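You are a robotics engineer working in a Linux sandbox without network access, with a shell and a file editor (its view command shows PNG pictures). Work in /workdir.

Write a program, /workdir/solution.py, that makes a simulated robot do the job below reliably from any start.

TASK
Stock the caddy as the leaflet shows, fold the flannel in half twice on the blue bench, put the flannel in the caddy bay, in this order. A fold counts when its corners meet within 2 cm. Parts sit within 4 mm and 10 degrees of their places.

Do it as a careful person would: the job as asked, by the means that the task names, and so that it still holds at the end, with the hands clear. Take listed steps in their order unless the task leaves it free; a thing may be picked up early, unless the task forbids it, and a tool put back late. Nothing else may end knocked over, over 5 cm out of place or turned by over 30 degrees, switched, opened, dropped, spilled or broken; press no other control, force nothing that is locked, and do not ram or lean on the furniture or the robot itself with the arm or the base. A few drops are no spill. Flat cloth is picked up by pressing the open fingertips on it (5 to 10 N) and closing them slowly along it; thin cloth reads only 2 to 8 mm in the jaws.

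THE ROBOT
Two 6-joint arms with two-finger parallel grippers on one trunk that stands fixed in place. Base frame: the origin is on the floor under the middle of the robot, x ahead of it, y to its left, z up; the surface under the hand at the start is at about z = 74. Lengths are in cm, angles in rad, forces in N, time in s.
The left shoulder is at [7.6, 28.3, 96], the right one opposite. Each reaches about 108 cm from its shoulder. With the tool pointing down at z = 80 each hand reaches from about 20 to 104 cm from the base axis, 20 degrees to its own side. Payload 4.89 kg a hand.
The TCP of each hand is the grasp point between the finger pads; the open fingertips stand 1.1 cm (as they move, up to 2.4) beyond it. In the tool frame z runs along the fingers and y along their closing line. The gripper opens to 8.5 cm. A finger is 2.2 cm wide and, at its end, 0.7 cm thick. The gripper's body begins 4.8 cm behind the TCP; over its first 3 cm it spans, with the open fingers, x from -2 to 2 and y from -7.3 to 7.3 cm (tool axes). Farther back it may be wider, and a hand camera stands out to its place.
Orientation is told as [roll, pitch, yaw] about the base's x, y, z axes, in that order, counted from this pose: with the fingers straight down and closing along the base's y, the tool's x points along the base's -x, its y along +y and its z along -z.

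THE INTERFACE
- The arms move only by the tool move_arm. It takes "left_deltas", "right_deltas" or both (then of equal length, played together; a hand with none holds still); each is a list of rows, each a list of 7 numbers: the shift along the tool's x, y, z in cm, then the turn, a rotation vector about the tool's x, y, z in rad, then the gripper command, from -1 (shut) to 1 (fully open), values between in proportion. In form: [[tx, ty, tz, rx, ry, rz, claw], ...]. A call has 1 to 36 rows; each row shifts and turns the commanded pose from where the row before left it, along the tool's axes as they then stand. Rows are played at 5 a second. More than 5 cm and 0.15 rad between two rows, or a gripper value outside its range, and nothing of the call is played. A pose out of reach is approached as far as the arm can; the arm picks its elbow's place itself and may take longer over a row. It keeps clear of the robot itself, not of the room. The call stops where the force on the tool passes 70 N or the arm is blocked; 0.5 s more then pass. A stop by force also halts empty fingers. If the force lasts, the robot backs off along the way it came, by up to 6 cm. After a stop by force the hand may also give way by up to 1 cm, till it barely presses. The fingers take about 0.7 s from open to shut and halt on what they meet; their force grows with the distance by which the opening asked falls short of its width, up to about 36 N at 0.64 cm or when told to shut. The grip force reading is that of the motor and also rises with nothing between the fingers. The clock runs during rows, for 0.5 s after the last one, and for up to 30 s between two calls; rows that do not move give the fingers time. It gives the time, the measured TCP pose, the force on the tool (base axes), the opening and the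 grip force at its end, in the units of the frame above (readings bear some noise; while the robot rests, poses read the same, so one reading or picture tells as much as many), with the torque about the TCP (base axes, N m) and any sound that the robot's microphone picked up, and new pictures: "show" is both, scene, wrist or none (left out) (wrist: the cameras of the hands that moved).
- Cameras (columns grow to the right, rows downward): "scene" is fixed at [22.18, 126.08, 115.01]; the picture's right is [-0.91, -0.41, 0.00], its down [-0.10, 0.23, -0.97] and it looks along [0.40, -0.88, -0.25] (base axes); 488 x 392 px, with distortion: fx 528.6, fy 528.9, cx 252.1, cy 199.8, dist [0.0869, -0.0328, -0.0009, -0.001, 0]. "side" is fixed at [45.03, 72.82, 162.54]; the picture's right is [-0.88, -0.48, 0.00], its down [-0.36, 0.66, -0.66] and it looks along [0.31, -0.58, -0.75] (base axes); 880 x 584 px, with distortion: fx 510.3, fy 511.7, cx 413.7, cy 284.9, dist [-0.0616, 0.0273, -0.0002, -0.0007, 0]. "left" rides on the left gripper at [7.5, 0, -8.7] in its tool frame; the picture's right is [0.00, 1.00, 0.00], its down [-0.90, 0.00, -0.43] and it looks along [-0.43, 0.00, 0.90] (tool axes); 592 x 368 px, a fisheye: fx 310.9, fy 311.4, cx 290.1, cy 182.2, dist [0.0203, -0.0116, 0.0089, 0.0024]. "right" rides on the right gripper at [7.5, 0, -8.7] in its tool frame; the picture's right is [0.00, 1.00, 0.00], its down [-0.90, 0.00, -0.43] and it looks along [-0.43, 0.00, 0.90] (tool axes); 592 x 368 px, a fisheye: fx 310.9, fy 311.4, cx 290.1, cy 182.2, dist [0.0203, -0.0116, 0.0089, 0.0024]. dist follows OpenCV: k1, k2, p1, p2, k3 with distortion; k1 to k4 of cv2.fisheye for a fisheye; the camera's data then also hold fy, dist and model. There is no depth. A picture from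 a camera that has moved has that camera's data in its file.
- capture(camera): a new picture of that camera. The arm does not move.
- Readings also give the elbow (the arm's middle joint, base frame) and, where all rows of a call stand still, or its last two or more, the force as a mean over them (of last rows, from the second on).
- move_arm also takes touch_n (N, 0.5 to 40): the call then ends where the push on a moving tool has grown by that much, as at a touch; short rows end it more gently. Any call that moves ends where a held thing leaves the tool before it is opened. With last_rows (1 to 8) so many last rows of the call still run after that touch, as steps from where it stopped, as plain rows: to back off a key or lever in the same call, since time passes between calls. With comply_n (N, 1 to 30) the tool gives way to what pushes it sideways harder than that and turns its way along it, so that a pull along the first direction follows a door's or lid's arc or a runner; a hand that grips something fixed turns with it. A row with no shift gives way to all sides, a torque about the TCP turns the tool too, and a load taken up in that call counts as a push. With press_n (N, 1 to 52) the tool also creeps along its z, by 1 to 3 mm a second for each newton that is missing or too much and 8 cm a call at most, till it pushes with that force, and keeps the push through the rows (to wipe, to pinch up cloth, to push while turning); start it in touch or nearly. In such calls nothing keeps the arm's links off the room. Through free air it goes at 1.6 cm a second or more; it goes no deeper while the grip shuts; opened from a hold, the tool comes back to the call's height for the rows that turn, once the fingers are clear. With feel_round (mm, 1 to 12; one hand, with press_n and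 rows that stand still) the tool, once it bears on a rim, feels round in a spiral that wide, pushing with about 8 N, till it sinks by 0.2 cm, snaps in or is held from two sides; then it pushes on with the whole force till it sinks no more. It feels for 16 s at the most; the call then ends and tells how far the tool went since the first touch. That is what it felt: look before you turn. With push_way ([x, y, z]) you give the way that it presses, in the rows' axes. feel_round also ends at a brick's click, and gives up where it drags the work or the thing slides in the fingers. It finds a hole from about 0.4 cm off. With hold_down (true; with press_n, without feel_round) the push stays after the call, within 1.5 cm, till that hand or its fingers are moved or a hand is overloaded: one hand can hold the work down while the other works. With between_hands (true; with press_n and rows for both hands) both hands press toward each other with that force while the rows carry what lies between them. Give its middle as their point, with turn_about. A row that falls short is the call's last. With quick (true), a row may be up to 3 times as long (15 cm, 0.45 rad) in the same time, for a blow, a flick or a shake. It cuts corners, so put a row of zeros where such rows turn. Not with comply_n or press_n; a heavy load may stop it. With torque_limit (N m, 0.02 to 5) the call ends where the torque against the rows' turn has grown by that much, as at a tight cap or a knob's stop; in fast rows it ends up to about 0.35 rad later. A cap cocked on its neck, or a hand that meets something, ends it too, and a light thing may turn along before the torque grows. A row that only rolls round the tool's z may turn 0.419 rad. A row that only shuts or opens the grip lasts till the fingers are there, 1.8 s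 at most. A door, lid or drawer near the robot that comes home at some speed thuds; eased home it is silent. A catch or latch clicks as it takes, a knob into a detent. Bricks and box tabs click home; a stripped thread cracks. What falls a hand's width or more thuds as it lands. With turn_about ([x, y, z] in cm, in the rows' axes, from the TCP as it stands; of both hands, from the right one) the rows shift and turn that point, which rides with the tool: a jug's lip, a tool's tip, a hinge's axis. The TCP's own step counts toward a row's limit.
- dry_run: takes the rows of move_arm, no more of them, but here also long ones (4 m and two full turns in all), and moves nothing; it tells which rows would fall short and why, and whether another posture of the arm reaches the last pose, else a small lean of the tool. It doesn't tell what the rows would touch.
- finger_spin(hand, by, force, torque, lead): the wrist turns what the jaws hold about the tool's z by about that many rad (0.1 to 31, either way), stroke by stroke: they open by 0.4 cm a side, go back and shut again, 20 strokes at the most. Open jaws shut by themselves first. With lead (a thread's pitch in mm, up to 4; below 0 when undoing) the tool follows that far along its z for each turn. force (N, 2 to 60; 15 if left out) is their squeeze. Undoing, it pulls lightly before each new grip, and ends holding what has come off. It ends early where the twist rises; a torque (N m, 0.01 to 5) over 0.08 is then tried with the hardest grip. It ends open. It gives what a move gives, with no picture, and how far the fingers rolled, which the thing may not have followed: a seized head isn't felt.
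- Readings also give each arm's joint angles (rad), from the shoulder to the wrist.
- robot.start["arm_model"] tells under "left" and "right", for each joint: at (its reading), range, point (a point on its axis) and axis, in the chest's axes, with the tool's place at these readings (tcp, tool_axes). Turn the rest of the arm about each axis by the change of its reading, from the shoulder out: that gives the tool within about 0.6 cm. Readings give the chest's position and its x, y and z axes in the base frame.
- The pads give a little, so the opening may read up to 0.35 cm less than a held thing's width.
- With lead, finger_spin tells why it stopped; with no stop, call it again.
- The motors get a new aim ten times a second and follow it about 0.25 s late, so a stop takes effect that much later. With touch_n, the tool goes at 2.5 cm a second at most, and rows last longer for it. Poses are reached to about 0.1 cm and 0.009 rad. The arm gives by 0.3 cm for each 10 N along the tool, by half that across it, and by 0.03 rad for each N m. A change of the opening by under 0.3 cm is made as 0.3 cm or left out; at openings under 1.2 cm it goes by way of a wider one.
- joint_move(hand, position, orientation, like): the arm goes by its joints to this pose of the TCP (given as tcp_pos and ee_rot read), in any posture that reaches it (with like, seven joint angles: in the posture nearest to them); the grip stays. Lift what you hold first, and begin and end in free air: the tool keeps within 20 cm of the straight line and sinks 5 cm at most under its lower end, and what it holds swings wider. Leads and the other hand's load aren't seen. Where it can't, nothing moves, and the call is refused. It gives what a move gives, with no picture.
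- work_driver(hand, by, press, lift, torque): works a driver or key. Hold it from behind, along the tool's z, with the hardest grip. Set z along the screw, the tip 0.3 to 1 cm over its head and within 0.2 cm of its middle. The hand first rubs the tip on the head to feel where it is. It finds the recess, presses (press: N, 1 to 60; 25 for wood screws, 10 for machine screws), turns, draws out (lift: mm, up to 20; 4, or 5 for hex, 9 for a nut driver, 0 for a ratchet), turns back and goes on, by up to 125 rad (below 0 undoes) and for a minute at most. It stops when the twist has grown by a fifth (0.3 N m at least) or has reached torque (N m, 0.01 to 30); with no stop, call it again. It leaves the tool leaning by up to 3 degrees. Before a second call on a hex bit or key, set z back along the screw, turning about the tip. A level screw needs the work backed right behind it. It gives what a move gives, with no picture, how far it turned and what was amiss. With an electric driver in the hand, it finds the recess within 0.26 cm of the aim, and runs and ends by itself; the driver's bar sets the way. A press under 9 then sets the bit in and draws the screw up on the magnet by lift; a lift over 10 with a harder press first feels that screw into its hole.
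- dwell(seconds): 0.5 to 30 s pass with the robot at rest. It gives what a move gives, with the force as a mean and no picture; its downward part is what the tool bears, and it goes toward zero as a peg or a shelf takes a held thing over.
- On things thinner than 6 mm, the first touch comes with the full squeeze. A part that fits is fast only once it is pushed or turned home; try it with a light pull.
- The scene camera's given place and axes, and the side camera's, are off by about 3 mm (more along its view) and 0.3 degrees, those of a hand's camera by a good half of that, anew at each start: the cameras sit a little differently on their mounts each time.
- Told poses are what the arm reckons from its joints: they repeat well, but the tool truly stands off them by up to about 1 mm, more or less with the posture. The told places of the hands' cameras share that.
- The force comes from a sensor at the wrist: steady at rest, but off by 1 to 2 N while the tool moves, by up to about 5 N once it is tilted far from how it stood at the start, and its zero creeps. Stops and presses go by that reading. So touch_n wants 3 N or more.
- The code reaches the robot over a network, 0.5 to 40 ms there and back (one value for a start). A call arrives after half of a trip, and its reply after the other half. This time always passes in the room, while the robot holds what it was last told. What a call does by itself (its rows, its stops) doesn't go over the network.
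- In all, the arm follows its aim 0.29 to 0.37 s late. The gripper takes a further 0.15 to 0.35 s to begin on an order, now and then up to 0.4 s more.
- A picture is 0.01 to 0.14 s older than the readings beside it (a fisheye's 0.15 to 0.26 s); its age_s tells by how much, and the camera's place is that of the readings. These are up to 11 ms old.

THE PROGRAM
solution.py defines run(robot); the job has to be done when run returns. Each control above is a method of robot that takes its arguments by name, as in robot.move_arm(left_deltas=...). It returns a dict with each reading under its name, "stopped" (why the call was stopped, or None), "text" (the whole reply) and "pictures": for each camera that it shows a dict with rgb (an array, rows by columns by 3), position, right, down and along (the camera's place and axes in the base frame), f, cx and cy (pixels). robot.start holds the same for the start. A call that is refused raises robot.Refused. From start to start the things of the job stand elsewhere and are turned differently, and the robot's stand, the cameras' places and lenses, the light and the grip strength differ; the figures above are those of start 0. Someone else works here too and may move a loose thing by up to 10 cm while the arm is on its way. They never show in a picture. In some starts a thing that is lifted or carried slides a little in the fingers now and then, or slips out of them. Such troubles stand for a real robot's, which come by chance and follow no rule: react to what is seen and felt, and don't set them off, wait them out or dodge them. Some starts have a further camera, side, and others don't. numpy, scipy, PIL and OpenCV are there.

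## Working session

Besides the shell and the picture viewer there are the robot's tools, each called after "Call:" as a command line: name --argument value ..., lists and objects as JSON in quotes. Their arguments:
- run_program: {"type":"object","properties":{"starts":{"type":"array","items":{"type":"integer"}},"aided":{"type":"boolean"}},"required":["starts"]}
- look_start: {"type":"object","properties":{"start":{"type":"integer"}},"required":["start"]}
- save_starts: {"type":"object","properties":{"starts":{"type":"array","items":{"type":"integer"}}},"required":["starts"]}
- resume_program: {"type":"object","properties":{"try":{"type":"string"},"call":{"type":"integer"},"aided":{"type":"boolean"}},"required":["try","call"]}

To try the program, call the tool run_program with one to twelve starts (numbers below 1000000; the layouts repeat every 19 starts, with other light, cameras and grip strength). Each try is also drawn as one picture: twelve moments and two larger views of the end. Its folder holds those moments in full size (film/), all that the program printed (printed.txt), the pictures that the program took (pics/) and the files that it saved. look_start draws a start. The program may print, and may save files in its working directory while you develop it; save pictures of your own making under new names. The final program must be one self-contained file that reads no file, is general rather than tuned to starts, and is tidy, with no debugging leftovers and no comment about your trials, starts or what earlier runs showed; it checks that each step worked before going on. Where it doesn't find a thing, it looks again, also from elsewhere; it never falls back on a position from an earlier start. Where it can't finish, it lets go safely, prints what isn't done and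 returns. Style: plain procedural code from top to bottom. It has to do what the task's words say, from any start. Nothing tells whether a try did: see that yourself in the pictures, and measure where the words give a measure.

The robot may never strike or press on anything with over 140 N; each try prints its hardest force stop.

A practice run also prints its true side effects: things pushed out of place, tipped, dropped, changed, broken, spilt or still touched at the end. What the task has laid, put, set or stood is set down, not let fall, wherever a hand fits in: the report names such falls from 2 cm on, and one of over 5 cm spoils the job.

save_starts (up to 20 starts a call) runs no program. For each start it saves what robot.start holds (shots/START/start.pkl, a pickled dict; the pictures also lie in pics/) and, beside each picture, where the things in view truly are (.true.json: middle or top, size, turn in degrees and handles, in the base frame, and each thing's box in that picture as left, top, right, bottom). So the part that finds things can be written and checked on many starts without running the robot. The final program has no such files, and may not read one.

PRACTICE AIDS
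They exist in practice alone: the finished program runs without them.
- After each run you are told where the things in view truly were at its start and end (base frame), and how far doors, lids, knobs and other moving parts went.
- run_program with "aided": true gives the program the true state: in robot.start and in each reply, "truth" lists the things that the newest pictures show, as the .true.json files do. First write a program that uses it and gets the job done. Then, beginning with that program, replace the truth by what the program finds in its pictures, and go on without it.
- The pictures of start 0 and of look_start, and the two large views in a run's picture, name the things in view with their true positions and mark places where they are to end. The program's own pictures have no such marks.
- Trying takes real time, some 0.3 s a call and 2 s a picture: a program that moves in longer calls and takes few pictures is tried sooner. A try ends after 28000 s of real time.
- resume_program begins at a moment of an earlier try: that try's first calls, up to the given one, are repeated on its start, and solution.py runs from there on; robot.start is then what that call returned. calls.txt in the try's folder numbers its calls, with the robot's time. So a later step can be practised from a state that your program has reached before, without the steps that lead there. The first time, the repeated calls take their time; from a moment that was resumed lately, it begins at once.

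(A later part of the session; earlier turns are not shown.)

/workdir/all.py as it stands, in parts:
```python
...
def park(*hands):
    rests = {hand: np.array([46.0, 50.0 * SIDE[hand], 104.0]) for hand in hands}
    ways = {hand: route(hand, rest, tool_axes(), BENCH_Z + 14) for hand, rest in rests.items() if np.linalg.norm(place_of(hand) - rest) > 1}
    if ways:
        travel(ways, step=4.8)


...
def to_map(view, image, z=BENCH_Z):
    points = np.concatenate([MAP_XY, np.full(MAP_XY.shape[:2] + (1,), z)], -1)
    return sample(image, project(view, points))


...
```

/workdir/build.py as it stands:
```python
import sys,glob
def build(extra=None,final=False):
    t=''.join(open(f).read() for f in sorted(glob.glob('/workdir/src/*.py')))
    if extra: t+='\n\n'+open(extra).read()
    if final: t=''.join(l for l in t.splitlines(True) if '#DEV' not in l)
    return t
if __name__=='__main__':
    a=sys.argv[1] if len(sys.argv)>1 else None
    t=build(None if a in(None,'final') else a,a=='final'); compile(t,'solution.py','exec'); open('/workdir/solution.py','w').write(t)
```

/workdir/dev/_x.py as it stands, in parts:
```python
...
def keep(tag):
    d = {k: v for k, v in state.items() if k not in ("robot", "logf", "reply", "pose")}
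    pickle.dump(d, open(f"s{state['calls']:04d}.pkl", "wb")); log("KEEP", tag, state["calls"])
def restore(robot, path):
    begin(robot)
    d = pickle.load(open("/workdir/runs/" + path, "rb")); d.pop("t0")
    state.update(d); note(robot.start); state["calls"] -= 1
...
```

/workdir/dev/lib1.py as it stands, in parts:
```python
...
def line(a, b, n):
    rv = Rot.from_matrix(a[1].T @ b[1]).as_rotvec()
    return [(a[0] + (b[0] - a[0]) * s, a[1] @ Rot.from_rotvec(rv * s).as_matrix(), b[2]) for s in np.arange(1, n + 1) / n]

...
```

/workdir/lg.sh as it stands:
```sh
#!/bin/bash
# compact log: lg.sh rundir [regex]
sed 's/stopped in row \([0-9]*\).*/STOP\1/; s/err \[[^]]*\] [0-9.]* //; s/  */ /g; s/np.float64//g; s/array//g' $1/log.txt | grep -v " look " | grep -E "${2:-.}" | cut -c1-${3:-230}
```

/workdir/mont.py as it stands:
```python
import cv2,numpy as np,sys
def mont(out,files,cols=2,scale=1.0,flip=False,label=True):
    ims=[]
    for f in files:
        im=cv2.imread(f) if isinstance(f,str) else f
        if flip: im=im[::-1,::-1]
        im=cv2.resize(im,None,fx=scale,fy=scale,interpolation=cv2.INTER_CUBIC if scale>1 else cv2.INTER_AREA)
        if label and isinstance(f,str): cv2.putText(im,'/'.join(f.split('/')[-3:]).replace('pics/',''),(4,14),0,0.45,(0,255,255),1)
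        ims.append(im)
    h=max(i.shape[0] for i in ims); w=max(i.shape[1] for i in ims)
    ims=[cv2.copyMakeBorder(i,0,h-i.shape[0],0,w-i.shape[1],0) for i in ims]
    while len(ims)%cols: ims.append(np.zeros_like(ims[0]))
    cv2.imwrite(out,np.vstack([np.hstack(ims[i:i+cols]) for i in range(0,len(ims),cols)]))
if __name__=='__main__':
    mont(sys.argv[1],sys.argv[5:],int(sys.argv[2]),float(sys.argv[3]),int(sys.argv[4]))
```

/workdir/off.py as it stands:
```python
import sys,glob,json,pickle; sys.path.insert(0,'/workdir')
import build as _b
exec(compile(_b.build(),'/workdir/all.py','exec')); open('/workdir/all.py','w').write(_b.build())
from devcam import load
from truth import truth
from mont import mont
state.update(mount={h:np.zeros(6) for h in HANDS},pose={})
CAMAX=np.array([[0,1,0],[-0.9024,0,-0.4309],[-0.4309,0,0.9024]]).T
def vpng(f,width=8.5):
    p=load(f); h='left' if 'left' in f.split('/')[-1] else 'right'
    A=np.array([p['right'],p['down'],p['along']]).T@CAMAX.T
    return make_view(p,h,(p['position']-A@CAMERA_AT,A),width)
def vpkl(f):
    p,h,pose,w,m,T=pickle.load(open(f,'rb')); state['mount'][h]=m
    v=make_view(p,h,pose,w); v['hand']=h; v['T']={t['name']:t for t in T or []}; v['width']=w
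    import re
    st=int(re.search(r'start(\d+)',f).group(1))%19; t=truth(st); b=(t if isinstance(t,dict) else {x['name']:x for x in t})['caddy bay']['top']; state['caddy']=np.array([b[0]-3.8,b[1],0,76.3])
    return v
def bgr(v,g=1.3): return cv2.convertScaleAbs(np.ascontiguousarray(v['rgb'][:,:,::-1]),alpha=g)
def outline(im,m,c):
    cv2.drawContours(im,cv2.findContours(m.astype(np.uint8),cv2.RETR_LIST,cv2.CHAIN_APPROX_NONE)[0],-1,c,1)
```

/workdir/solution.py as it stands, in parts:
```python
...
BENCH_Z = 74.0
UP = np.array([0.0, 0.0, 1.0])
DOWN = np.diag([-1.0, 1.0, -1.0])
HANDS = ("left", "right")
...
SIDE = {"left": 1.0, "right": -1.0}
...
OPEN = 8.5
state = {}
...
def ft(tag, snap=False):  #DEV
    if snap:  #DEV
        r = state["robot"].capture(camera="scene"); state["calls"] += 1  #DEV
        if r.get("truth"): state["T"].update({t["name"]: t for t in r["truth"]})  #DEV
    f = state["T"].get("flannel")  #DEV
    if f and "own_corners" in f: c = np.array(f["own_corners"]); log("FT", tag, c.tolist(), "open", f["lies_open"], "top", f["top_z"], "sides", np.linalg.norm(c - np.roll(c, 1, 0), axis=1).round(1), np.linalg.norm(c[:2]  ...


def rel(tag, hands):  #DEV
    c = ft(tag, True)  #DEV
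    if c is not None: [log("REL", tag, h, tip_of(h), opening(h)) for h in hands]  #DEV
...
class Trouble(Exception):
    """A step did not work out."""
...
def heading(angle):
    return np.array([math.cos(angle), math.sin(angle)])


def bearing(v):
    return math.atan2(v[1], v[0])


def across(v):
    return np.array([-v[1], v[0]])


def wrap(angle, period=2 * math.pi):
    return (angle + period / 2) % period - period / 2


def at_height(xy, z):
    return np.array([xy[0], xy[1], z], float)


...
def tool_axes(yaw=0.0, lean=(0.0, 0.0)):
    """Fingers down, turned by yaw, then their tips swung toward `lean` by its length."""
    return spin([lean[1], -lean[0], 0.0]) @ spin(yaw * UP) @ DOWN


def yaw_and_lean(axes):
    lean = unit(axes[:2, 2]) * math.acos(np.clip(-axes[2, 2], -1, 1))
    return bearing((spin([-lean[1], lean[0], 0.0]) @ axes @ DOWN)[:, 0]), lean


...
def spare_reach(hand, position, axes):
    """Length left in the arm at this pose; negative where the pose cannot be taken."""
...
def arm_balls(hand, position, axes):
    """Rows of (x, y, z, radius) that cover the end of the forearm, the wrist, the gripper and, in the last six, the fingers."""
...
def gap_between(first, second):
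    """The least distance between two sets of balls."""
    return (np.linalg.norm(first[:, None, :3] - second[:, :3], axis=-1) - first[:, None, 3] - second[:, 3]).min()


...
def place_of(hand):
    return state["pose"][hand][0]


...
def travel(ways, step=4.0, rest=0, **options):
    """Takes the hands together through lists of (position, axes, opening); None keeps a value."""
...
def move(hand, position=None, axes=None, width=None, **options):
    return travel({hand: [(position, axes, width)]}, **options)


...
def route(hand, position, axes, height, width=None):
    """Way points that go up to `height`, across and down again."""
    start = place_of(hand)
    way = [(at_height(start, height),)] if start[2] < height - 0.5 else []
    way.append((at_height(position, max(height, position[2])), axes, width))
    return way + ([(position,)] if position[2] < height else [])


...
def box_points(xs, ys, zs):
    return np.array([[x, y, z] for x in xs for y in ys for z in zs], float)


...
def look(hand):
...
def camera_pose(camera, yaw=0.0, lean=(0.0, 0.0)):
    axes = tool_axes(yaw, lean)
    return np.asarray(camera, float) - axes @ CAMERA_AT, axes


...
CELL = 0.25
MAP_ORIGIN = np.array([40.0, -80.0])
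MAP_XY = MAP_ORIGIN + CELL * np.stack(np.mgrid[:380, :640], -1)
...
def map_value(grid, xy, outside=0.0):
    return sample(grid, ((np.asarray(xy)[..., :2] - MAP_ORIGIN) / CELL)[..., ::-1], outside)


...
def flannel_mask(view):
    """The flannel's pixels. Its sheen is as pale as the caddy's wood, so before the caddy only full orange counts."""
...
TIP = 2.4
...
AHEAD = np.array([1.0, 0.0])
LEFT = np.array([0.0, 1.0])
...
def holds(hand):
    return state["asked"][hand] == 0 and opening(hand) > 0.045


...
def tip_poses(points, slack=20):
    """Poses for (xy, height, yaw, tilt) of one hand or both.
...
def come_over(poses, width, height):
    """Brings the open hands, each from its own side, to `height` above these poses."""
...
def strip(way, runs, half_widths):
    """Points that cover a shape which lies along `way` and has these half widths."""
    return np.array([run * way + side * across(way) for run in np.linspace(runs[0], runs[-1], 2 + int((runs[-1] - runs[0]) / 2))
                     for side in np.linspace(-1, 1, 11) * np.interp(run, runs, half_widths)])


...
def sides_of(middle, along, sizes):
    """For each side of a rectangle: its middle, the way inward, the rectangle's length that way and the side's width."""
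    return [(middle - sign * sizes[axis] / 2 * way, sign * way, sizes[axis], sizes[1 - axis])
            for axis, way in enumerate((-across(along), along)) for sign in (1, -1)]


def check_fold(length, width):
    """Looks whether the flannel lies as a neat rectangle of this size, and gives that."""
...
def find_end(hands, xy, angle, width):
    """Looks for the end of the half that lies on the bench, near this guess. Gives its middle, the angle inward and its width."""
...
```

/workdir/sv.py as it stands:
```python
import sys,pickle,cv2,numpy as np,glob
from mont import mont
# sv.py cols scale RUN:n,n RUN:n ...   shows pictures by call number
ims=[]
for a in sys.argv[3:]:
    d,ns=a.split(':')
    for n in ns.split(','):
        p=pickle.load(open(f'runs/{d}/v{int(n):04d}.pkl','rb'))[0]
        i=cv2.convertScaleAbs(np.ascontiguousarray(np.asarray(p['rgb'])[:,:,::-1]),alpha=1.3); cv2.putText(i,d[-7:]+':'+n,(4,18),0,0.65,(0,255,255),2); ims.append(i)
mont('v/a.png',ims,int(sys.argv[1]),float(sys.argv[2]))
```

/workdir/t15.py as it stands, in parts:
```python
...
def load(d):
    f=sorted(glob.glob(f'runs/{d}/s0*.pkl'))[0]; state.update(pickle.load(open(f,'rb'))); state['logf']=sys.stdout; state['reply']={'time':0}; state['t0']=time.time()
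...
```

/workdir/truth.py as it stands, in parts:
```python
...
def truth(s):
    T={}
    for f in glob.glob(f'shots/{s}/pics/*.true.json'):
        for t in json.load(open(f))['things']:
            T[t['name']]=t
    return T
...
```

```bash
cd /workdir; cat truth.py; python3 - <<'E'
from truth import truth
for s in range(19):
    T=truth(s)
    if s==0: print({k:(v.get('size'),) for k,v in T.items()})
    b=[v for k,v in T.items() if 'bench' in k]; k=[v for k,v in T.items() if 'block' in k or 'stand' in k or 'rack' in k]
    print(s,[{a:x for a,x in v.items() if a not in('box','name')} for v in b+k], T['caddy bay'].get('centre') or T['caddy bay'].get('top'))
E
```

```text
import json,glob,sys,pickle
def truth(s):
    T={}
    for f in glob.glob(f'shots/{s}/pics/*.true.json'):
        for t in json.load(open(f))['things']:
            T[t['name']]=t
    return T
if __name__=='__main__':
  for s in range(20):
    T=truth(s)
    st=pickle.load(open(f'shots/{s}/start.pkl','rb'))
    print('==',s,st['left_tcp_pos'],st['right_tcp_pos'],st['left_ee_rot'],st['right_ee_rot'],st['chest position'],{c:(p['rgb'].shape[:2],p['f']) for c,p in st['pictures'].items()})
    for n in sorted(T):
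        t=dict(T[n]); t.pop('box',None); t.pop('name'); t.pop('foot_top_z',None); t.pop('corners',None)
        print('  ',n,*t.values())
{'cream jar': ([4.4, 4.4, 4.6],), 'welt brush': ([9.0, 2.6, 3.8],), 'suede eraser': ([4.8, 2.0, 3.4],), 'white dauber': ([2.4, 2.4, 5.9],), 'red dauber': ([2.4, 2.4, 5.9],), 'flannel': (None,), 'blue bench': ([118.0, 68.0],), 'caddy bay': ([21.0, 21.4],), 'dauber block': ([9.5, 4.5, 2.0],), 'shine caddy': ([22.5, 30.5, 3.0],)}
0 [{'top': [94.7, -9.7, 74.0], 'size': [118.0, 68.0], 'yaw': -90.0}, {'centre': [67.2, 7.3, 75.0], 'size': [9.5, 4.5, 2.0], 'yaw': -90.0, 'tilt': 0, 'foot_top_z': [74.0, 76.0]}] [86.2, -43.2, 74.5]
1 [{'top': [89.7, -4.7, 74.0], 'size': [118.0, 68.0], 'yaw': -90.0}, {'centre': [62.2, 12.3, 75.0], 'size': [9.5, 4.5, 2.0], 'yaw': -90.0, 'tilt': 0, 'foot_top_z': [74.0, 76.0]}] [81.2, -38.2, 74.5]
2 [{'top': [89.7, -9.7, 74.0], 'size': [118.0, 68.0], 'yaw': -90.0}, {'centre': [62.2, 7.3, 75.0], 'size': [9.5, 4.5, 2.0], 'yaw': -90.0, 'tilt': 0, 'foot_top_z': [74.0, 76.0]}] [81.2, -43.2, 74.5]
3 [{'top': [94.7, -4.7, 74.0], 'size': [118.0, 68.0], 'yaw': -90.0}, {'centre': [67.2, 12.3, 75.0], 'size': [9.5, 4.5, 2.0], 'yaw': -90.0, 'tilt': 0, 'foot_top_z': [74.0, 76.0]}] [86.2, -38.2, 74.5]
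4 [{'top': [84.7, 0.3, 74.0], 'size': [118.0, 68.0], 'yaw': -90.0}, {'centre': [57.2, 17.3, 75.0], 'size': [9.5, 4.5, 2.0], 'yaw': -90.0, 'tilt': 0, 'foot_top_z': [74.0, 76.0]}] [76.2, -33.2, 74.5]
5 [{'top': [84.7, 0.3, 74.0], 'size': [118.0, 68.0], 'yaw': -90.0}, {'centre': [57.2, 17.3, 75.0], 'size': [9.5, 4.5, 2.0], 'yaw': -90.0, 'tilt': 0, 'foot_top_z': [74.0, 76.0]}] [76.2, -33.2, 74.5]
6 [{'top': [89.7, -9.7, 74.0], 'size': [118.0, 68.0], 'yaw': -90.0}, {'centre': [62.2, 7.3, 75.0], 'size': [9.5, 4.5, 2.0], 'yaw': -90.0, 'tilt': 0, 'foot_top_z': [74.0, 76.0]}] [81.2, -43.2, 74.5]
7 [{'top': [94.7, -9.7, 74.0], 'size': [118.0, 68.0], 'yaw': -90.0}, {'centre': [67.2, 7.3, 75.0], 'size': [9.5, 4.5, 2.0], 'yaw': -90.0, 'tilt': 0, 'foot_top_z': [74.0, 76.0]}] [86.2, -43.2, 74.5]
8 [{'top': [94.7, -9.7, 74.0], 'size': [118.0, 68.0], 'yaw': -90.0}, {'centre': [67.2, 7.3, 75.0], 'size': [9.5, 4.5, 2.0], 'yaw': -90.0, 'tilt': 0, 'foot_top_z': [74.0, 76.0]}] [86.2, -43.2, 74.5]
9 [{'top': [89.7, -4.7, 74.0], 'size': [118.0, 68.0], 'yaw': -90.0}, {'centre': [62.2, 12.3, 75.0], 'size': [9.5, 4.5, 2.0], 'yaw': -90.0, 'tilt': 0, 'foot_top_z': [74.0, 76.0]}] [81.2, -38.2, 74.5]
10 [{'top': [99.7, -4.7, 74.0], 'size': [118.0, 68.0], 'yaw': -90.0}, {'centre': [72.2, 12.3, 75.0], 'size': [9.5, 4.5, 2.0], 'yaw': -90.0, 'tilt': 0, 'foot_top_z': [74.0, 76.0]}] [91.2, -38.2, 74.5]
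11 [{'top': [84.7, 0.3, 74.0], 'size': [118.0, 68.0], 'yaw': -90.0}, {'centre': [57.2, 17.3, 75.0], 'size': [9.5, 4.5, 2.0], 'yaw': -90.0, 'tilt': 0, 'foot_top_z': [74.0, 76.0]}] [76.2, -33.2, 74.5]
12 [{'top': [99.7, 0.3, 74.0], 'size': [118.0, 68.0], 'yaw': -90.0}, {'centre': [72.2, 17.3, 75.0], 'size': [9.5, 4.5, 2.0], 'yaw': -90.0, 'tilt': 0, 'foot_top_z': [74.0, 76.0]}] [91.2, -33.2, 74.5]
13 [{'top': [99.7, -4.7, 74.0], 'size': [118.0, 68.0], 'yaw': -90.0}, {'centre': [72.2, 12.3, 75.0], 'size': [9.5, 4.5, 2.0], 'yaw': -90.0, 'tilt': 0, 'foot_top_z': [74.0, 76.0]}] [91.2, -38.2, 74.5]
14 [{'top': [94.7, -4.7, 74.0], 'size': [118.0, 68.0], 'yaw': -90.0}, {'centre': [67.2, 12.3, 75.0], 'size': [9.5, 4.5, 2.0], 'yaw': -90.0, 'tilt': 0, 'foot_top_z': [74.0, 76.0]}] [86.2, -38.2, 74.5]
15 [{'top': [89.7, 0.3, 74.0], 'size': [118.0, 68.0], 'yaw': -90.0}, {'centre': [62.2, 17.3, 75.0], 'size': [9.5, 4.5, 2.0], 'yaw': -90.0, 'tilt': 0, 'foot_top_z': [74.0, 76.0]}] [81.2, -33.2, 74.5]
16 [{'top': [89.7, -9.7, 74.0], 'size': [118.0, 68.0], 'yaw': -90.0}, {'centre': [62.2, 7.3, 75.0], 'size': [9.5, 4.5, 2.0], 'yaw': -90.0, 'tilt': 0, 'foot_top_z': [74.0, 76.0]}] [81.2, -43.2, 74.5]
17 [{'top': [89.7, 0.3, 74.0], 'size': [118.0, 68.0], 'yaw': -90.0}, {'centre': [62.2, 17.3, 75.0], 'size': [9.5, 4.5, 2.0], 'yaw': -90.0, 'tilt': 0, 'foot_top_z': [74.0, 76.0]}] [81.2, -33.2, 74.5]
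18 [{'top': [89.7, 0.3, 74.0], 'size': [118.0, 68.0], 'yaw': -90.0}, {'centre': [62.2, 17.3, 75.0], 'size': [9.5, 4.5, 2.0], 'yaw': -90.0, 'tilt': 0, 'foot_top_z': [74.0, 76.0]}] [81.2, -33.2, 74.5]
```

View /workdir/start0/pics/000_side.png

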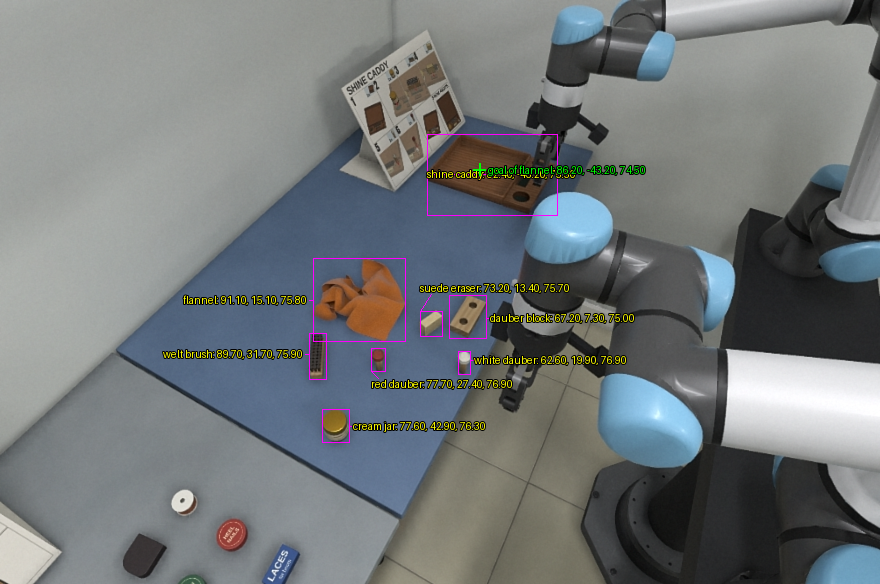

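```bash
cd /workdir; cp -r src src_old6
cat t6.py; cat > t16.py <<'E'
from t6 import *
import re
from truth import truth
for s in range(20,32):
    d=f'runs/031_start{s}'; x0=truth(s%19)['blue bench']['top'][0]-34
    fs=sorted(glob.glob(d+'/s*.pkl')); st=pickle.load(open(fs[0],'rb')); state.update(st)
    top=st['top']; ys=np.arange(200,440); xs=MAP_ORIGIN[0]+CELL*(top[:,ys].argmax(0)-0.5)
    out=[]
    for f in fs[:6]:
        n=int(f[-8:-4]); vs=[vpkl(f'{d}/v{x:04d}.pkl') for x in (n-1,n)]
        for v in vs:
            m=to_map(v,v['bench'])>0.5; m&=(MAP_XY[...,0]>x0-3); e=MAP_ORIGIN[0]+CELL*(m[:,ys].argmax(0)-0.5)-x0; e=e[abs(e)<1.5]
            out.append(np.median(e) if len(e)>40 else np.nan)
    print(s,x0,'hull',(xs-x0)[[0,120,-1]],np.array(out))
E
python3 t16.py
```

```text
from off import *
import time
def draw(vs,size=380,R=None):
    pts,real=flannel_outline(vs); cs=find_corners(pts,real); v=vs[0]
    c=(pts.min(0)+pts.max(0))/2; R=R or max((pts.max(0)-pts.min(0)).max()/2+4,12); k=size/(2*R)
    g=np.stack(np.mgrid[:size,:size],-1); xy=c+R-g/k
    px=project(v,np.concatenate([xy,np.full((size,size,1),74.1)],-1)).astype(np.float32)
    im=cv2.remap(bgr(v),px[...,0],px[...,1],cv2.INTER_LINEAR)
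    P=lambda p: tuple(int(x) for x in ((c+R-np.asarray(p)[:2])*k)[::-1])
    for p,r in zip(pts[::4],real[::4]): cv2.circle(im,P(p),1,(0,255,0) if r else (0,0,255),-1)
    T=vs[-1]['T'].get('flannel') or v['T'].get('flannel')
    if T:
        for i,q in enumerate(T['own_corners']): cv2.circle(im,P(q),5,(255,255,255),1)
    for q in cs:
        for a,l in zip(q['arms'],q['lengths']): cv2.line(im,P(q['apex']),P(q['apex']+a*min(l,3)),(0,255,255),1)
        cv2.putText(im,f"{q['score']:.1f}",P(q['apex']+q['inward']*3),0,0.45,(255,255,255),1)
    return im,P,pts,real
if __name__=='__main__':
    fs=[['005_start0/v0002','005_start0/v0003','005_start0/v0005','005_start0/v0006'],['008_start0/v0017','008_start0/v0018'],['009_start0/v0019','009_start0/v0020'],['009_start0/v0035','009_start0/v0036'],['010_start0/v0013'],['010_start0/v0039'],['007_start0/v0010'],['005_start7/v0146']]
    ims=[]
    for f in fs:
        t=time.time(); ims.append(draw([vpkl('runs/'+x+'.pkl') for x in f])[0]); print(time.time()-t)
    mont('v/a.png',ims,4,0.9)
20 55.7 hull [-1.08 -1.08 -1.08] [  nan   nan   nan   nan  0.3  -0.83 -0.58  0.42]
21 55.7 hull [-1.08 -1.08 -1.08] [  nan   nan   nan   nan  0.17 -0.83 -0.08 -0.83  0.42 -0.83 -0.33   nan]
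22 60.7 hull [-1.83 -1.83 -1.58] [nan nan nan nan nan nan nan nan nan nan nan nan]
23 50.7 hull [-1.08 -1.08 -0.83] [nan nan nan nan nan nan nan nan nan nan]
24 50.7 hull [-1.08 -1.08 -1.08] [nan nan nan nan nan nan nan nan nan nan nan nan]
25 55.7 hull [-1.58 -1.33 -1.33] [  nan   nan   nan   nan   nan   nan   nan   nan -0.33   nan]
26 60.7 hull [-1.33 -1.33 -1.08] [-0.83 -0.83   nan   nan   nan   nan   nan   nan   nan   nan  0.17 -0.83]
27 60.7 hull [-1.33 -1.33 -1.33] [  nan   nan   nan   nan   nan   nan -0.58   nan -0.45   nan]
28 55.7 hull [-1.08 -1.33 -1.33] [nan nan nan nan nan nan nan nan nan nan nan nan]
29 65.7 hull [-1.83 -1.83 -1.83] [  nan   nan   nan   nan -1.08 -0.33 -0.33 -0.08 -1.08   nan]
30 50.7 hull [-1.33 -1.33 -1.33] [  nan   nan -1.33 -0.08 -0.33   nan -0.2    nan -0.45   nan   nan   nan]
31 65.7 hull [-1.58 -1.83 -1.83] [  nan   nan   nan   nan -0.58 -1.08 -0.58 -0.83 -0.58 -1.08 -0.58 -0.83]
```

```bash
cd /workdir; cat > dev/klib.py <<'E'

OVERHANG = 3.0
PITCH = 1.05


def note_front(views):
    """Notes a point on the bench's near edge and the angle from there onto the bench, where these pictures show it from above."""
    points = []
    for view in views:
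        blue, other = (to_map(view, mask) > 0.5 for mask in (view["bench"], view["seen"] & ~view["bench"] & ~flannel_mask(view)))
        step = blue[4:] & blue[2:-2] & other[1:-3] & other[:-4] & (np.abs(state["inside"][2:-2]) < 2.5)
        points += [xy - CELL / 2 * AHEAD for xy in MAP_XY[2:-2][step] if abs(xy[1]) < 40 and xy[0] < view["position"][0] + 1]
    if len(points) > 80:
        x, y = np.transpose(points)
        offset, slope = least_squares(lambda line: line[0] + line[1] * y - x, [np.median(x), 0.0], loss="cauchy", f_scale=0.2).x
        state["front"] = np.array([offset, 0.0]), -math.atan(slope)
        log("front", len(points), state["front"])  #DEV


def look_at_front():
    x = MAP_XY[:, 320, 0][state["top"][:, 320].argmax()]
    travel({hand: route(hand, *camera_pose([x + 4.0, 16.0 * SIDE[hand], BENCH_Z + 36.0], 0.0, -0.25 * AHEAD), BENCH_Z + 16, OPEN) for hand in HANDS}, step=4.8, rest=2)
    note_front([look(hand) for hand in HANDS])


def berth(length, width):
    """The middle of the side by which a rectangle of this size is to overhang the bench's near edge, clear of all things."""
    point, angle = state["front"]
    edges = point - OVERHANG * heading(angle) + np.arange(-30.0, 30.0, 0.5)[:, None] * across(heading(angle))
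    room = map_value(state["room"], edges[:, None] + strip(heading(angle), (0.0, length), (width / 2,) * 2), 9.0).min(1)
    return edges[np.argmax(np.minimum(room, 4.0) - 0.05 * np.abs(edges[:, 1]))]


def plan_slide(side, hands, spread):
    """The cheapest way to slide a rectangle until this side overhangs: its cost, and for each hand the fingertips' way."""
    edge, inward, length, width = side
    new_angle = state["front"][1]
    start, goal, angle = edge + length / 2 * inward, berth(length, width) + length / 2 * heading(new_angle), new_angle + wrap(bearing(inward) - new_angle)
    vias = goal + box_points(np.arange(0.0, 25.0, 2.0), np.arange(-12.0, 13.0, 2.0), (0,))[:, :2]
    shares = np.linspace(0, 1, 13)[:, None]
    paths = np.array([(1 - shares) ** 2 * start + 2 * shares * (1 - shares) * (2 * via - (start + goal) / 2) + shares ** 2 * goal for via in vias])
    angles = np.interp(shares[:, 0], (0.1, 0.8), (angle, new_angle))
    shapes = np.array([strip(heading(a), (-length / 2, length / 2), (width / 2,) * 2) for a in angles])
    room = np.minimum(map_value(state["room"], paths[:, :, None] + shapes, 9.0), 2.5)[:, 1:].min(2)
    costs = 0.03 * np.linalg.norm(np.diff(paths, axis=1), axis=2).sum(1) - room.min(1) - room.mean(1)
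    options = [(math.inf, None)]
    for index, sign in itertools.product(np.argsort(costs)[:12], (1, -1)):
        ways = {hand: [(xy + sign * SIDE[hand] * spread * heading(a), 0.0, a - (angle + new_angle) / 2, 0.0) for xy, a in zip(paths[index], angles)] for hand in hands}
        try:
            stages = [tip_poses(dict(zip(ways, points)), slack=0) for points in zip(*ways.values())]
        except Trouble:
            continue
        lean = max(np.linalg.norm(yaw_and_lean(pose[1])[1]) for stage in stages for pose in stage.values())
        options.append((costs[index] + 3.0 * lean + 0.3 * abs(new_angle - angle), stages))
    return min(options, key=lambda option: option[0])


def slide(sides, hands, spread):
    """Presses the shut fingertips on the flannel and slides it until one of these sides overhangs the bench's near edge."""
    cost, stages = min((plan_slide(side, hands, spread) for side in sides), key=lambda option: option[0])
    if stages is None:
        raise Trouble("the flannel cannot be slid to the bench's edge")
    log("slide", round(cost, 2))  #DEV
    come_over(stages[0], 0.0, 2.5)
    for hand, (position, axes) in stages[0].items():
        move(hand, position - 0.5 * UP, axes, step=0.4, touch_n=3.0)
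    ft("pressed", True)  #DEV
    travel({hand: [(None,)] + [(stage[hand][0] + (place_of(hand) - stages[0][hand][0])[2] * UP, stage[hand][1]) for stage in stages[1:]] for hand in hands}, step=1.5, press_n=5.0)
    ft("slid", True)  #DEV
    travel({hand: [(place_of(hand) + 4.0 * UP,), (place_of(hand) + 14.0 * UP + at_height(6.0 * SIDE[hand] * LEFT, 0.0),)] for hand in hands}, step=3.0)


def slanted(hand, xy, height, angle, pitch, splay):
    """The pose whose fingertips are there and close in the upright plane along `angle`: pitched that way, and swung inward by `splay`."""
    way = heading(angle)
    axes = tool_axes(0.0, pitch * way) @ DOWN @ tool_axes(angle - SIDE[hand] * math.pi / 2, -SIDE[hand] * splay * across(way))
    return at_height(xy, BENCH_Z + height) - TIP * axes[:, 2], axes


def flip(side, insets=(2.2, 2.2), arc=0.6, last_pitch=-0.5, splay=0.25, drop=1.5, stroke=4.5, extra=0.0, draw=0.0):
    edge, inward, length, width = side
    point, front = state["front"]
    angle = bearing(inward)
    asides = {hand: SIDE[hand] * (width / 2 - inset) for hand, inset in zip(HANDS, insets)}
    bites = {hand: (point - edge - aside * across(inward)) @ heading(front) - 0.3 for hand, aside in asides.items()}
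    log("bites", bites, round(angle, 3))  #DEV

    def poses(xy, height, angle, pitch, width=None):
        return {hand: (*slanted(hand, xy + asides[hand] * across(heading(angle)) + bites[hand] * sign * heading(angle), height, angle, pitch, splay), width) for hand in HANDS}

    def go(stages, **options):
        stages = [poses(*stage) for stage in stages]
        log("spare", [round(min(spare_reach(h, *s[h][:2]) for h in HANDS), 1) for s in stages], "gap", round(min(gap_between(*(arm_balls(h, *s[h][:2]) for h in HANDS)) for s in stages), 1))  #DEV
        if not travel({hand: [stage[hand] for stage in stages] for hand in HANDS}, **options):
            raise Trouble("an arm was stopped")

    sign = 1
    first = poses(edge - 7.0 * inward, 14.0, angle, PITCH)
    travel({hand: [(first[hand][0] + 6.0 * SIDE[hand] * at_height(LEFT, 0), first[hand][1], 6.0)] for hand in HANDS}, step=4.5)
    go([(edge - 7.0 * inward, 0.3, angle, PITCH)], step=3.0, rest=2)
    [look(h) for h in HANDS]; ft("before")  #DEV
    go([(edge, 0.0, angle, PITCH), (edge, 0.7, angle, PITCH)], step=1.5, rest=1)
    go([(edge, 0.7, angle, PITCH, opened) for opened in (4.0, 2.0, 0.0)], rest=3)
    [look(h) for h in HANDS]; rel("gripped", HANDS)  #DEV
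    if not all(holds(hand) for hand in HANDS):
        raise Trouble("the fingers did not catch the flannel")
    bite = np.mean(list(bites.values()))
    edge = edge - draw * inward
    end, radius = edge + length * inward, length / 2 - bite
    go([(edge, 0.9, angle, PITCH)] + [(end - (length / 2 + radius * math.cos(sweep) + bite) * inward, 0.9 + arc * radius * math.sin(sweep), angle, pitch)
        for sweep, pitch in ((0.4, 0.9), (0.8, 0.65), (1.2, 0.4), (1.6, 0.15))], step=1.5, rest=2)
    rel("top", HANDS)  #DEV
    end, back, _, _ = find_end(HANDS, end, angle + math.pi, width)
    angle += wrap(back - math.pi - angle)
    inward, sign = heading(angle), -1
    end = end + extra * inward
    go([(end - radius * (1 + math.cos(sweep)) * inward, drop + arc * radius * math.sin(sweep), angle, share * last_pitch)
        for sweep, share in ((2.0, 0.2), (2.4, 0.6), (2.8, 1.0), (math.pi, 1.0))], step=1.2, rest=2)
    [look(h) for h in HANDS]; rel("down", HANDS)  #DEV
    go([(end, drop, angle, last_pitch, opened) for opened in (1.2, 2.0)], rest=3)
    [look(h) for h in HANDS]; rel("opened", HANDS)  #DEV
    go([(end + stroke * inward, drop, angle, last_pitch)], step=0.8)
    ft("stroked", True)  #DEV
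    go([(end + (stroke + 2.0) * inward, 8.0, angle, last_pitch), (end, 16.0, angle, 0.0)], step=3.0, rest=1)
    [look(h) for h in HANDS]  #DEV
    return check_fold(length / 2, width)
E
cat > dev/k1.py <<'E'
import traceback
def run(robot):
    restore(robot, "031_start20/s0309.pkl"); state["lenient"] = True
    try:
        box, way = state["box"]
        look_at_front()
        slide([s for s in sides_of(*box) if s[2] > s[3]], HANDS, max(box[2]) / 2 - 6.5)
        state["flannel"] = state["front"][0] + [12, -5]
        box = check_fold(*box[2])
        keep("at edge")
        side = max(sides_of(*box), key=lambda s: s[1][0])
        box = flip(side)
        keep("fold2")
    except Trouble as t:
        log("END", t); ft("trouble", True); look("right"); look("left")
    except Exception:
        log("CRASH", traceback.format_exc())
E
cat > b.sh <<'E'
#!/bin/bash
cd /workdir; cat "$@" > dev/_x.py; python3 build.py dev/_x.py
E
chmod +x b.sh; ./b.sh dev/klib.py dev/k1.py; cat off.py; cat > t17.py <<'E'
import time,pickle,sys
exec(open('solution.py').read())
log=lambda *a: print(*a)
for r in ['031_start20/s0309','031_start29/s0325','031_start30/s0426']:
    state.update(pickle.load(open(f'runs/{r}.pkl','rb')))
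    x = MAP_XY[:, 320, 0][state["top"][:, 320].argmax()]; state['front']=np.array([x+0.3,0]),0.0
    box,way=state['box']
    for s in sides_of(*box):
        if s[2]>s[3]:
            t=time.time(); c,st=plan_slide(s,HANDS,max(box[2])/2-6.5); print(r,s[0],round(c,2),round(time.time()-t,1),berth(s[2],s[3]))
            if st: print([ (q['left'][0][:2],q['right'][0][:2]) for q in st[::4]])
    for pitch,xx,h in((1.05,x-7,0.3),(1.05,x,0.7),(0.15,x+14,9),(-0.5,x+26,1.5)):
        P={hd:slanted(hd,np.array([xx,-7+SIDE[hd]*5.5]),h,0,pitch,0.25) for hd in HANDS}
        print(pitch,[round(spare_reach(hd,*P[hd]),1) for hd in HANDS],round(gap_between(*(arm_balls(hd,*P[hd]) for hd in HANDS)),1))
E
python3 t17.py
```

```text
import sys,glob,json,pickle; sys.path.insert(0,'/workdir')
import build as _b
exec(compile(_b.build(),'/workdir/all.py','exec')); open('/workdir/all.py','w').write(_b.build())
from devcam import load
from truth import truth
from mont import mont
state.update(mount={h:np.zeros(6) for h in HANDS},pose={})
CAMAX=np.array([[0,1,0],[-0.9024,0,-0.4309],[-0.4309,0,0.9024]]).T
def vpng(f,width=8.5):
    p=load(f); h='left' if 'left' in f.split('/')[-1] else 'right'
    A=np.array([p['right'],p['down'],p['along']]).T@CAMAX.T
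    return make_view(p,h,(p['position']-A@CAMERA_AT,A),width)
def vpkl(f):
    p,h,pose,w,m,T=pickle.load(open(f,'rb')); state['mount'][h]=m
    v=make_view(p,h,pose,w); v['hand']=h; v['T']={t['name']:t for t in T or []}; v['width']=w
    import re
    st=int(re.search(r'start(\d+)',f).group(1))%19; t=truth(st); b=(t if isinstance(t,dict) else {x['name']:x for x in t})['caddy bay']['top']; state['caddy']=np.array([b[0]-3.8,b[1],0,76.3])
    return v
def bgr(v,g=1.3): return cv2.convertScaleAbs(np.ascontiguousarray(v['rgb'][:,:,::-1]),alpha=g)
def outline(im,m,c):
    cv2.drawContours(im,cv2.findContours(m.astype(np.uint8),cv2.RETR_LIST,cv2.CHAIN_APPROX_NONE)[0],-1,c,1)
031_start20/s0309 [ 64.56 -19.3 ] -4.42 0.3 [52.05 -4.  ]
[(array([76.52,  4.62]), array([ 67.47, -13.48])), (array([78.68,  2.72]), array([ 63.7 , -10.91])), (array([79.98, -1.83]), array([60.18, -6.07])), (array([78.92, -4.  ]), array([58.43, -4.  ]))]
031_start20/s0309 [79.43 10.44] -1.82 0.3 [52.05 -4.  ]
[(array([76.52,  4.62]), array([ 67.47, -13.48])), (array([74.37,  2.24]), array([ 78.68, -17.54])), (array([66.04, -3.68]), array([ 84.79, -11.33])), (array([58.43, -4.  ]), array([78.92, -4.  ]))]
1.05 [np.float64(43.3), np.float64(53.5)] 4.3
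1.05 [np.float64(39.8), np.float64(49.3)] 4.3
0.15 [np.float64(22.3), np.float64(28.7)] 4.3
-0.5 [np.float64(-3.1), np.float64(1.3)] 4.3
031_start29/s0325 [ 73.03 -16.91] -4.12 0.5 [61.3 -4. ]
[(array([84.5 ,  6.93]), array([ 75.85, -11.05])), (array([85.63,  3.22]), array([ 71.  , -10.36])), (array([87.14, -2.03]), array([67.76, -6.33])), (array([87.56, -3.75]), array([67.56, -4.  ]))]
031_start29/s0325 [87.32 12.79] -2.61 0.6 [61.3 -4. ]
[(array([84.5 ,  6.93]), array([ 75.85, -11.05])), (array([88.54,  4.38]), array([ 92.98, -15.08])), (array([80.71, -2.25]), array([98.48, -9.99])), (array([67.56, -4.  ]), array([87.87, -4.06]))]
1.05 [np.float64(38.3), np.float64(47.5)] 4.3
1.05 [np.float64(33.9), np.float64(42.3)] 4.3
0.15 [np.float64(14.3), np.float64(20.0)] 4.3
-0.5 [np.float64(-11.8), np.float64(-7.8)] 4.3
031_start30/s0426 [59.62 -8.32] -4.18 0.4 [46.8  0. ]
[(array([74.09,  9.64]), array([63.7 , -3.26])), (array([71.84,  5.35]), array([58.13, -3.93])), (array([70.94,  1.09]), array([54.15, -1.8 ])), (array([70.1,  0. ]), array([53.06,  0.  ]))]
031_start30/s0426 [78.16 14.7 ] -3.28 0.3 [46.8  0. ]
[(array([74.09,  9.64]), array([63.7 , -3.26])), (array([73.28,  7.19]), array([74.47, -9.33])), (array([63.9 ,  1.31]), array([78.97, -5.57])), (array([53.06,  0.  ]), array([70.1,  0. ]))]
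1.05 [np.float64(45.6), -1.0] 4.3
1.05 [np.float64(42.6), np.float64(52.7)] 4.3
0.15 [np.float64(26.7), np.float64(33.6)] 4.3
-0.5 [np.float64(1.8), np.float64(6.4)] 4.3
```

```bash
cd /workdir; sed -i 's/box = flip(side)/box = flip(side, draw=5.0, last_pitch=-0.4)/' dev/k1.py; ./b.sh dev/klib.py dev/k1.py
```

```text
(no output)
```

Call:
resume_program --try "031_start20" --call 309 --aided true

```text
start 20: the program ran to its end; ended at 567 s after 18 calls; force stops 0; side effects: none; picture: runs/032_start20/film.png
truly, at the start (base frame, cm): cream jar middle [62.1, 40.6, 76.3], turned -107.0 degrees; welt brush middle [63.0, 31.6, 75.9], turned -71.0 degrees; suede eraser middle [87.3, 38.1, 75.7], turned -105.0 degrees; white dauber middle [64.5, 19.8, 76.9], turned 90.0 degrees; red dauber middle [76.9, 3.0, 76.9], turned 136.0 degrees; flannel middle [87.3, 19.4, 76.3], its own corners [[94.9, 27.5, 76.5], [90.5, 17.7, 74.1], [92.4, 9.9, 77.1], [80.1, 23.9, 74.1]], 26% lying open; blue bench top [89.7, -4.7, 74.0], turned -90.0 degrees; caddy bay top [81.2, -38.2, 74.5], turned -90.0 degrees; dauber block middle [62.2, 12.3, 75.0], turned -90.0 degrees; shine caddy middle [77.4, -38.2, 75.5], turned -90.0 degrees
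truly, at the end (base frame, cm): cream jar middle [66.0, -30.4, 76.8], turned -122.0 degrees; welt brush middle [67.7, -39.3, 76.4], turned -90.0 degrees; suede eraser middle [64.0, -39.4, 76.2], turned -90.0 degrees; white dauber middle [64.1, -46.9, 77.3], turned 63.0 degrees; red dauber middle [67.8, -46.9, 77.3], turned 117.0 degrees; flannel middle [68.7, -3.7, 74.3], its own corners [[84.5, 3.4, 75.0], [85.4, 3.1, 74.1], [52.3, 2.8, 72.9], [52.3, 2.9, 73.8]], 49% lying open; blue bench top [89.7, -4.7, 74.0], turned -90.0 degrees; caddy bay top [81.2, -38.2, 74.5], turned -90.0 degrees; dauber block middle [62.2, 12.3, 75.0], turned -90.0 degrees; shine caddy middle [77.4, -38.2, 75.5], turned -90.0 degrees
```

```bash
cd /workdir; ./lg.sh runs/032_start20 "." 220 | cut -d'|' -f2- | tail -40; cat runs/032_start20/calls.txt | tail -3 | cut -c1-600
```

```text
310|1] mv left [63.85 16.01 99.76] ypl [-0. -0.25 -0. ] F [0.4, 0.7, -0.8] M [10.7 9. -1.4] w 8.47 0.1 
310|1] mv right [ 63.81 -16.02 99.74] ypl [-0. -0.25 -0. ] F [1.3, -0.3, 0.4] M [-0.9 17. -0.3] w 8.51 0.0 
312|3] front 577 (([54.89, 0. ]), -0.0015643651713259652)
312|4] slide -4.41
313|7] mv left [76.44 4.62 78.77] ypl [ 0.56 -0. -0. ] F [-1.2, 0.1, -0.5] M [ 7.7 -10.5 -1. ] w 0.0 22.8 
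313|7] mv right [ 67.49 -13.51 78.87] ypl [ 0.55 0. -0. ] F [0.6, -0.7, 0.3] M [-11.9 2.1 0. ] w 0.0 26.9 
314|11] mv left [76.61 4.63 76.59] ypl [ 0.56 -0. -0. ] F [-0.6, 0.2, 0.9] M [ 2.4 -2. -2. ] w 0.0 22.9 STOP8
315|16] mv right [ 67.51 -13.51 76.61] ypl [ 0.55 0. -0. ] F [0.2, -0.1, 2.7] M [-4.3 12.6 -1. ] w 0.0 26.3 STOP8
316|17] FT pressed [[72.7, 12.9, 75.2], [73.2, 13.6, 74.1], [58.8, -16.4, 74.8], [58.7, -15.9, 75.1]] open 0.49 top 75.9 sides [32. 1.4 33.3 0.6] [32.4 32.9]
317|35] mv left [78.91 -3.97 76.54] ypl [-0.56 -0.04 -0. ] F [0.9, 0.7, 5.1] M [ -7.2 -15.5 -1.9] w 0.0 22.7 {'press_n': 5.0} 
317|35] mv right [58.34 -3.98 76.61] ypl [-0.55 0.05 0. ] F [3.5, -0.1, 6.5] M [ 8.1 15. 1.1] w 0.0 26.9 {'press_n': 5.0} 
318|36] FT slid [[84.6, 3.2, 75.1], [85.4, 3.1, 74.1], [52.2, 2.8, 73.3], [52.4, 2.9, 75.0]] open 0.49 top 75.9 sides [32.2 1.3 33.2 1.7] [32.5 33. ]
319|40] mv left [78.85 1.88 90.37] ypl [-0.56 -0.05 -0. ] F [-1.7, 0.6, -0.3] M [ -4.5 -24.3 -0.5] w 0.0 22.2 
319|40] mv right [ 58.24 -10. 90.33] ypl [-0.55 0.05 -0. ] F [0.5, 0.1, -0.1] M [ 6.8 5.2 -0.2] w 0.0 26.2 
320|41] mv left [ 64.29 5.84 109.17] ypl [ 0. -0. 0.01] F [-1.0, -0.3, -0.2] M [ -6. -13. 0.9] w 8.51 0.1 
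320|41] mv right [ 64.37 -16.06 109.15] ypl [-0. -0. 0.01] F [0.2, 0.3, 0.1] M [6. 5. 0.] w 8.51 0.0 
322|43] FT overview [[84.5, 3.4, 75.0], [85.4, 3.1, 74.1], [52.3, 2.8, 72.9], [52.3, 2.9, 73.8]] open 0.49 top 76.0 sides [32.2 1.3 33.1 0.9] [32.3 33.1]
322|43] BOX [68.5 -3.85] [-0.06 1. ] [33.99 14.39] [0.15 0.47 0.28 1.2 ] wanted 14.434441224625834 33.246006076721955
322|43] KEEP at edge 322
322|43] bites {'left': (3.336402704009622), 'right': (2.770373730646071)} 0.055
323|47] mv left [45.56 6.44 89.15] ypl [-1.65 1.04 -0.24] F [-1.6, 0.6, -1.4] M [-38.4 -7.5 0.9] w 6.04 0.1 
323|47] mv right [ 45.63 -16.72 89.18] ypl [1.78 1. 0.36] F [-0.5, 1.0, 0.1] M [0.7 5.2 2.9] w 6.0 0.2 
323|47] spare [(43.9)] gap 3.3
324|48] mv left [45.53 2.78 80.67] ypl [-1.66 1.04 -0.25] F [-2.3, 0.0, -2.0] M [-49.9 2.5 1.1] w 6.04 0.1 
324|48] mv right [ 45.64 -13.05 80.82] ypl [1.78 1. 0.36] F [-0.4, 0.7, 0.4] M [-3.7 0.7 1.7] w 6.0 0.1 
324|48] TEXT time: 567.2 left_tcp_pos: [45.53, 2.78, 80.67] left_ee_rot: [1.065, -0.127, -1.737] left_contact_force: [-2.3, 0.0, -2.0] left_moment: [-0.06, -0.49, 0.08] left_width: 6.04 left_grip_force: 0.1 left_joi
324|48] END an arm was stopped
325|49] FT trouble [[84.5, 3.4, 75.0], [85.4, 3.1, 74.1], [52.3, 2.8, 72.9], [52.3, 2.9, 73.8]] open 0.49 top 76.0 sides [32.2 1.3 33.1 0.9] [32.3 33.1]
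325 567.2 s capture
326 567.2 s capture
327 567.2 s capture
```

```bash
cd /workdir; grep TEXT runs/032_start20/log.txt | cut -c1-900; ls runs/032_start20/film; python3 sv.py 2 1.0 032_start20:321,322,326,327
```

```text
[567|324|48] TEXT time: 567.2 left_tcp_pos: [45.53, 2.78, 80.67] left_ee_rot: [1.065, -0.127, -1.737] left_contact_force: [-2.3, 0.0, -2.0] left_moment: [-0.06, -0.49, 0.08] left_width: 6.04 left_grip_force: 0.1 left_joint angles: [0.717, 0.883, 0.0, 2.292, 4.191, 1.988, -1.178] left_elbow: [30.29, 19.9, 122.99] left hand out of reach, approached as far as the arm can: row 4 (row 4: the arm would meet the robot's body; short by 2.7 cm and 0.0 rad) right_tcp_pos: [45.64, -13.05, 80.82] right_ee_rot: [-1.061, -0.12, 1.847] right_contact_force: [-0.4, 0.7, 0.4] right_moment: [0.0, 0.04, -0.01] right_width: 6.0 rig
00_0s.png
01_31s.png
02_54s.png
03_91s.png
04_114s.png
05_148s.png
06_186s.png
07_238s.png
08_302s.png
09_423s.png
10_528s.png
11_567s.png
```

View /workdir/runs/032_start20/film.png

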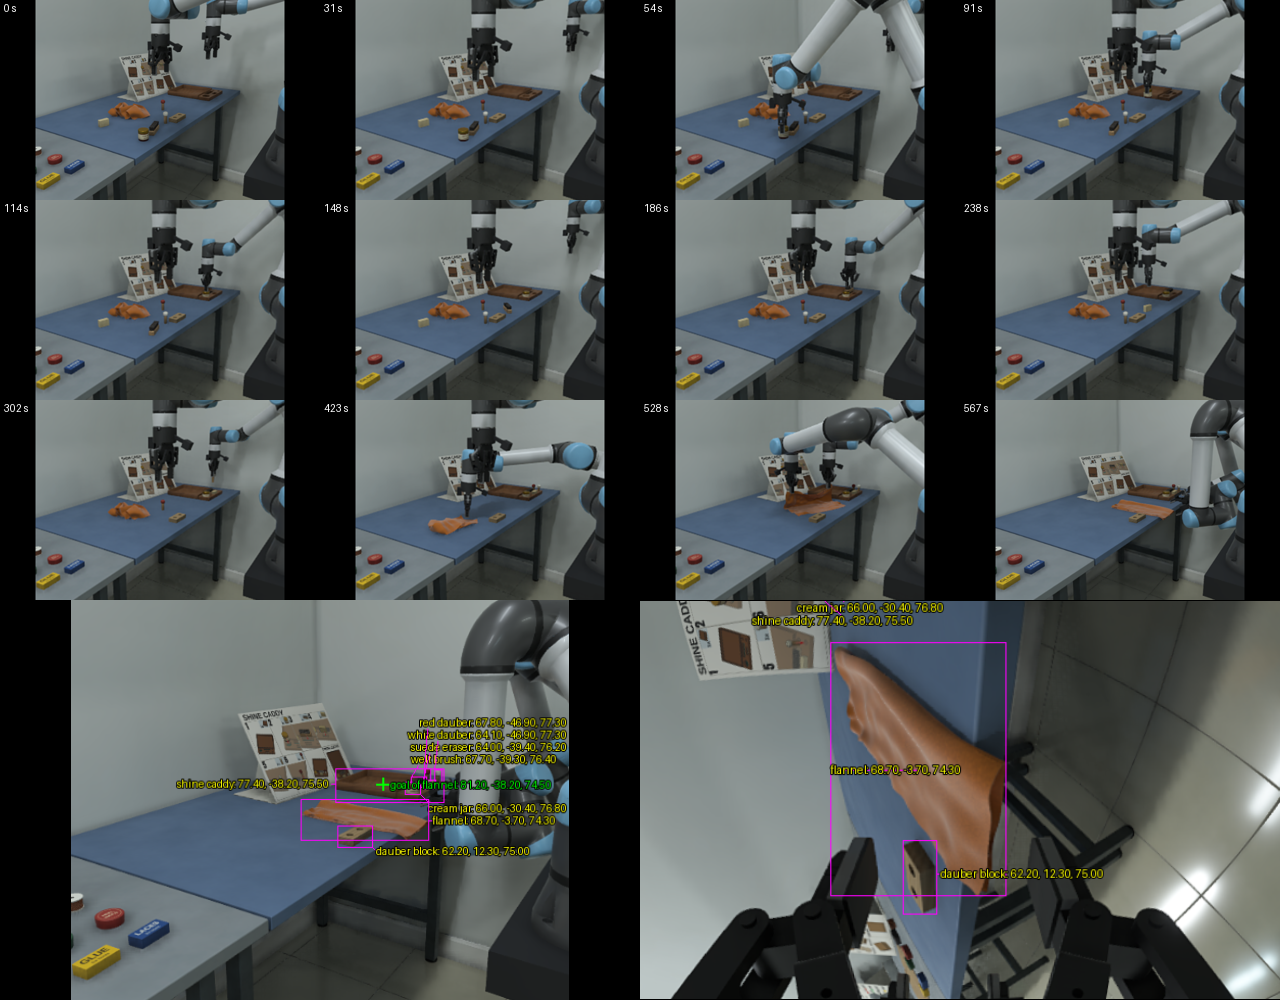

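```bash
cd /workdir; cat > dev/k2.py <<'E'
import re
def ok(hand, pose):
    p0, a0 = state["pose"][hand]; rows = []
    for p, a in ((at_height(pose[0], 92.0) + [6, 0, 0], pose[1]), pose):
        rows.append([*map(float, a0.T @ (p - p0)), *map(float, Rotation.from_matrix(a0.T @ a).as_rotvec()), 1.0]); p0, a0 = p, a
    r = state["robot"].dry_run(**{hand + "_deltas": rows})
    return r["text"]
def run(robot):
    restore(robot, "031_start20/s0309.pkl")
    park("right"); move("left", np.array([60.0, 15, 95]), tool_axes(-1.57))
    log(ok("left", slanted("left", np.array([60, 5.0]), 0, 0, 0.8, 0.25)))
    log(ok("left", slanted("left", np.array([40, 5.0]), 0, 0, 1.05, 0.25)))
    for y in (-8.0, 2.0, 12.0):
        for splay in (0.0, 0.25, 0.5):
            out = []
            for pitch in (0.6, 0.75, 0.9, 1.05, 1.2):
                lo, hi = 36.0, 60.0
                for _ in range(4):
                    x = (lo + hi) / 2
                    if "short by" in ok("left", slanted("left", np.array([x, y]), 0, 0, pitch, splay)): lo = x
                    else: hi = x
                out.append(hi)
            log("y", y, "splay", splay, out)
E
./b.sh dev/klib.py dev/k2.py
```

```text
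(no output)
```

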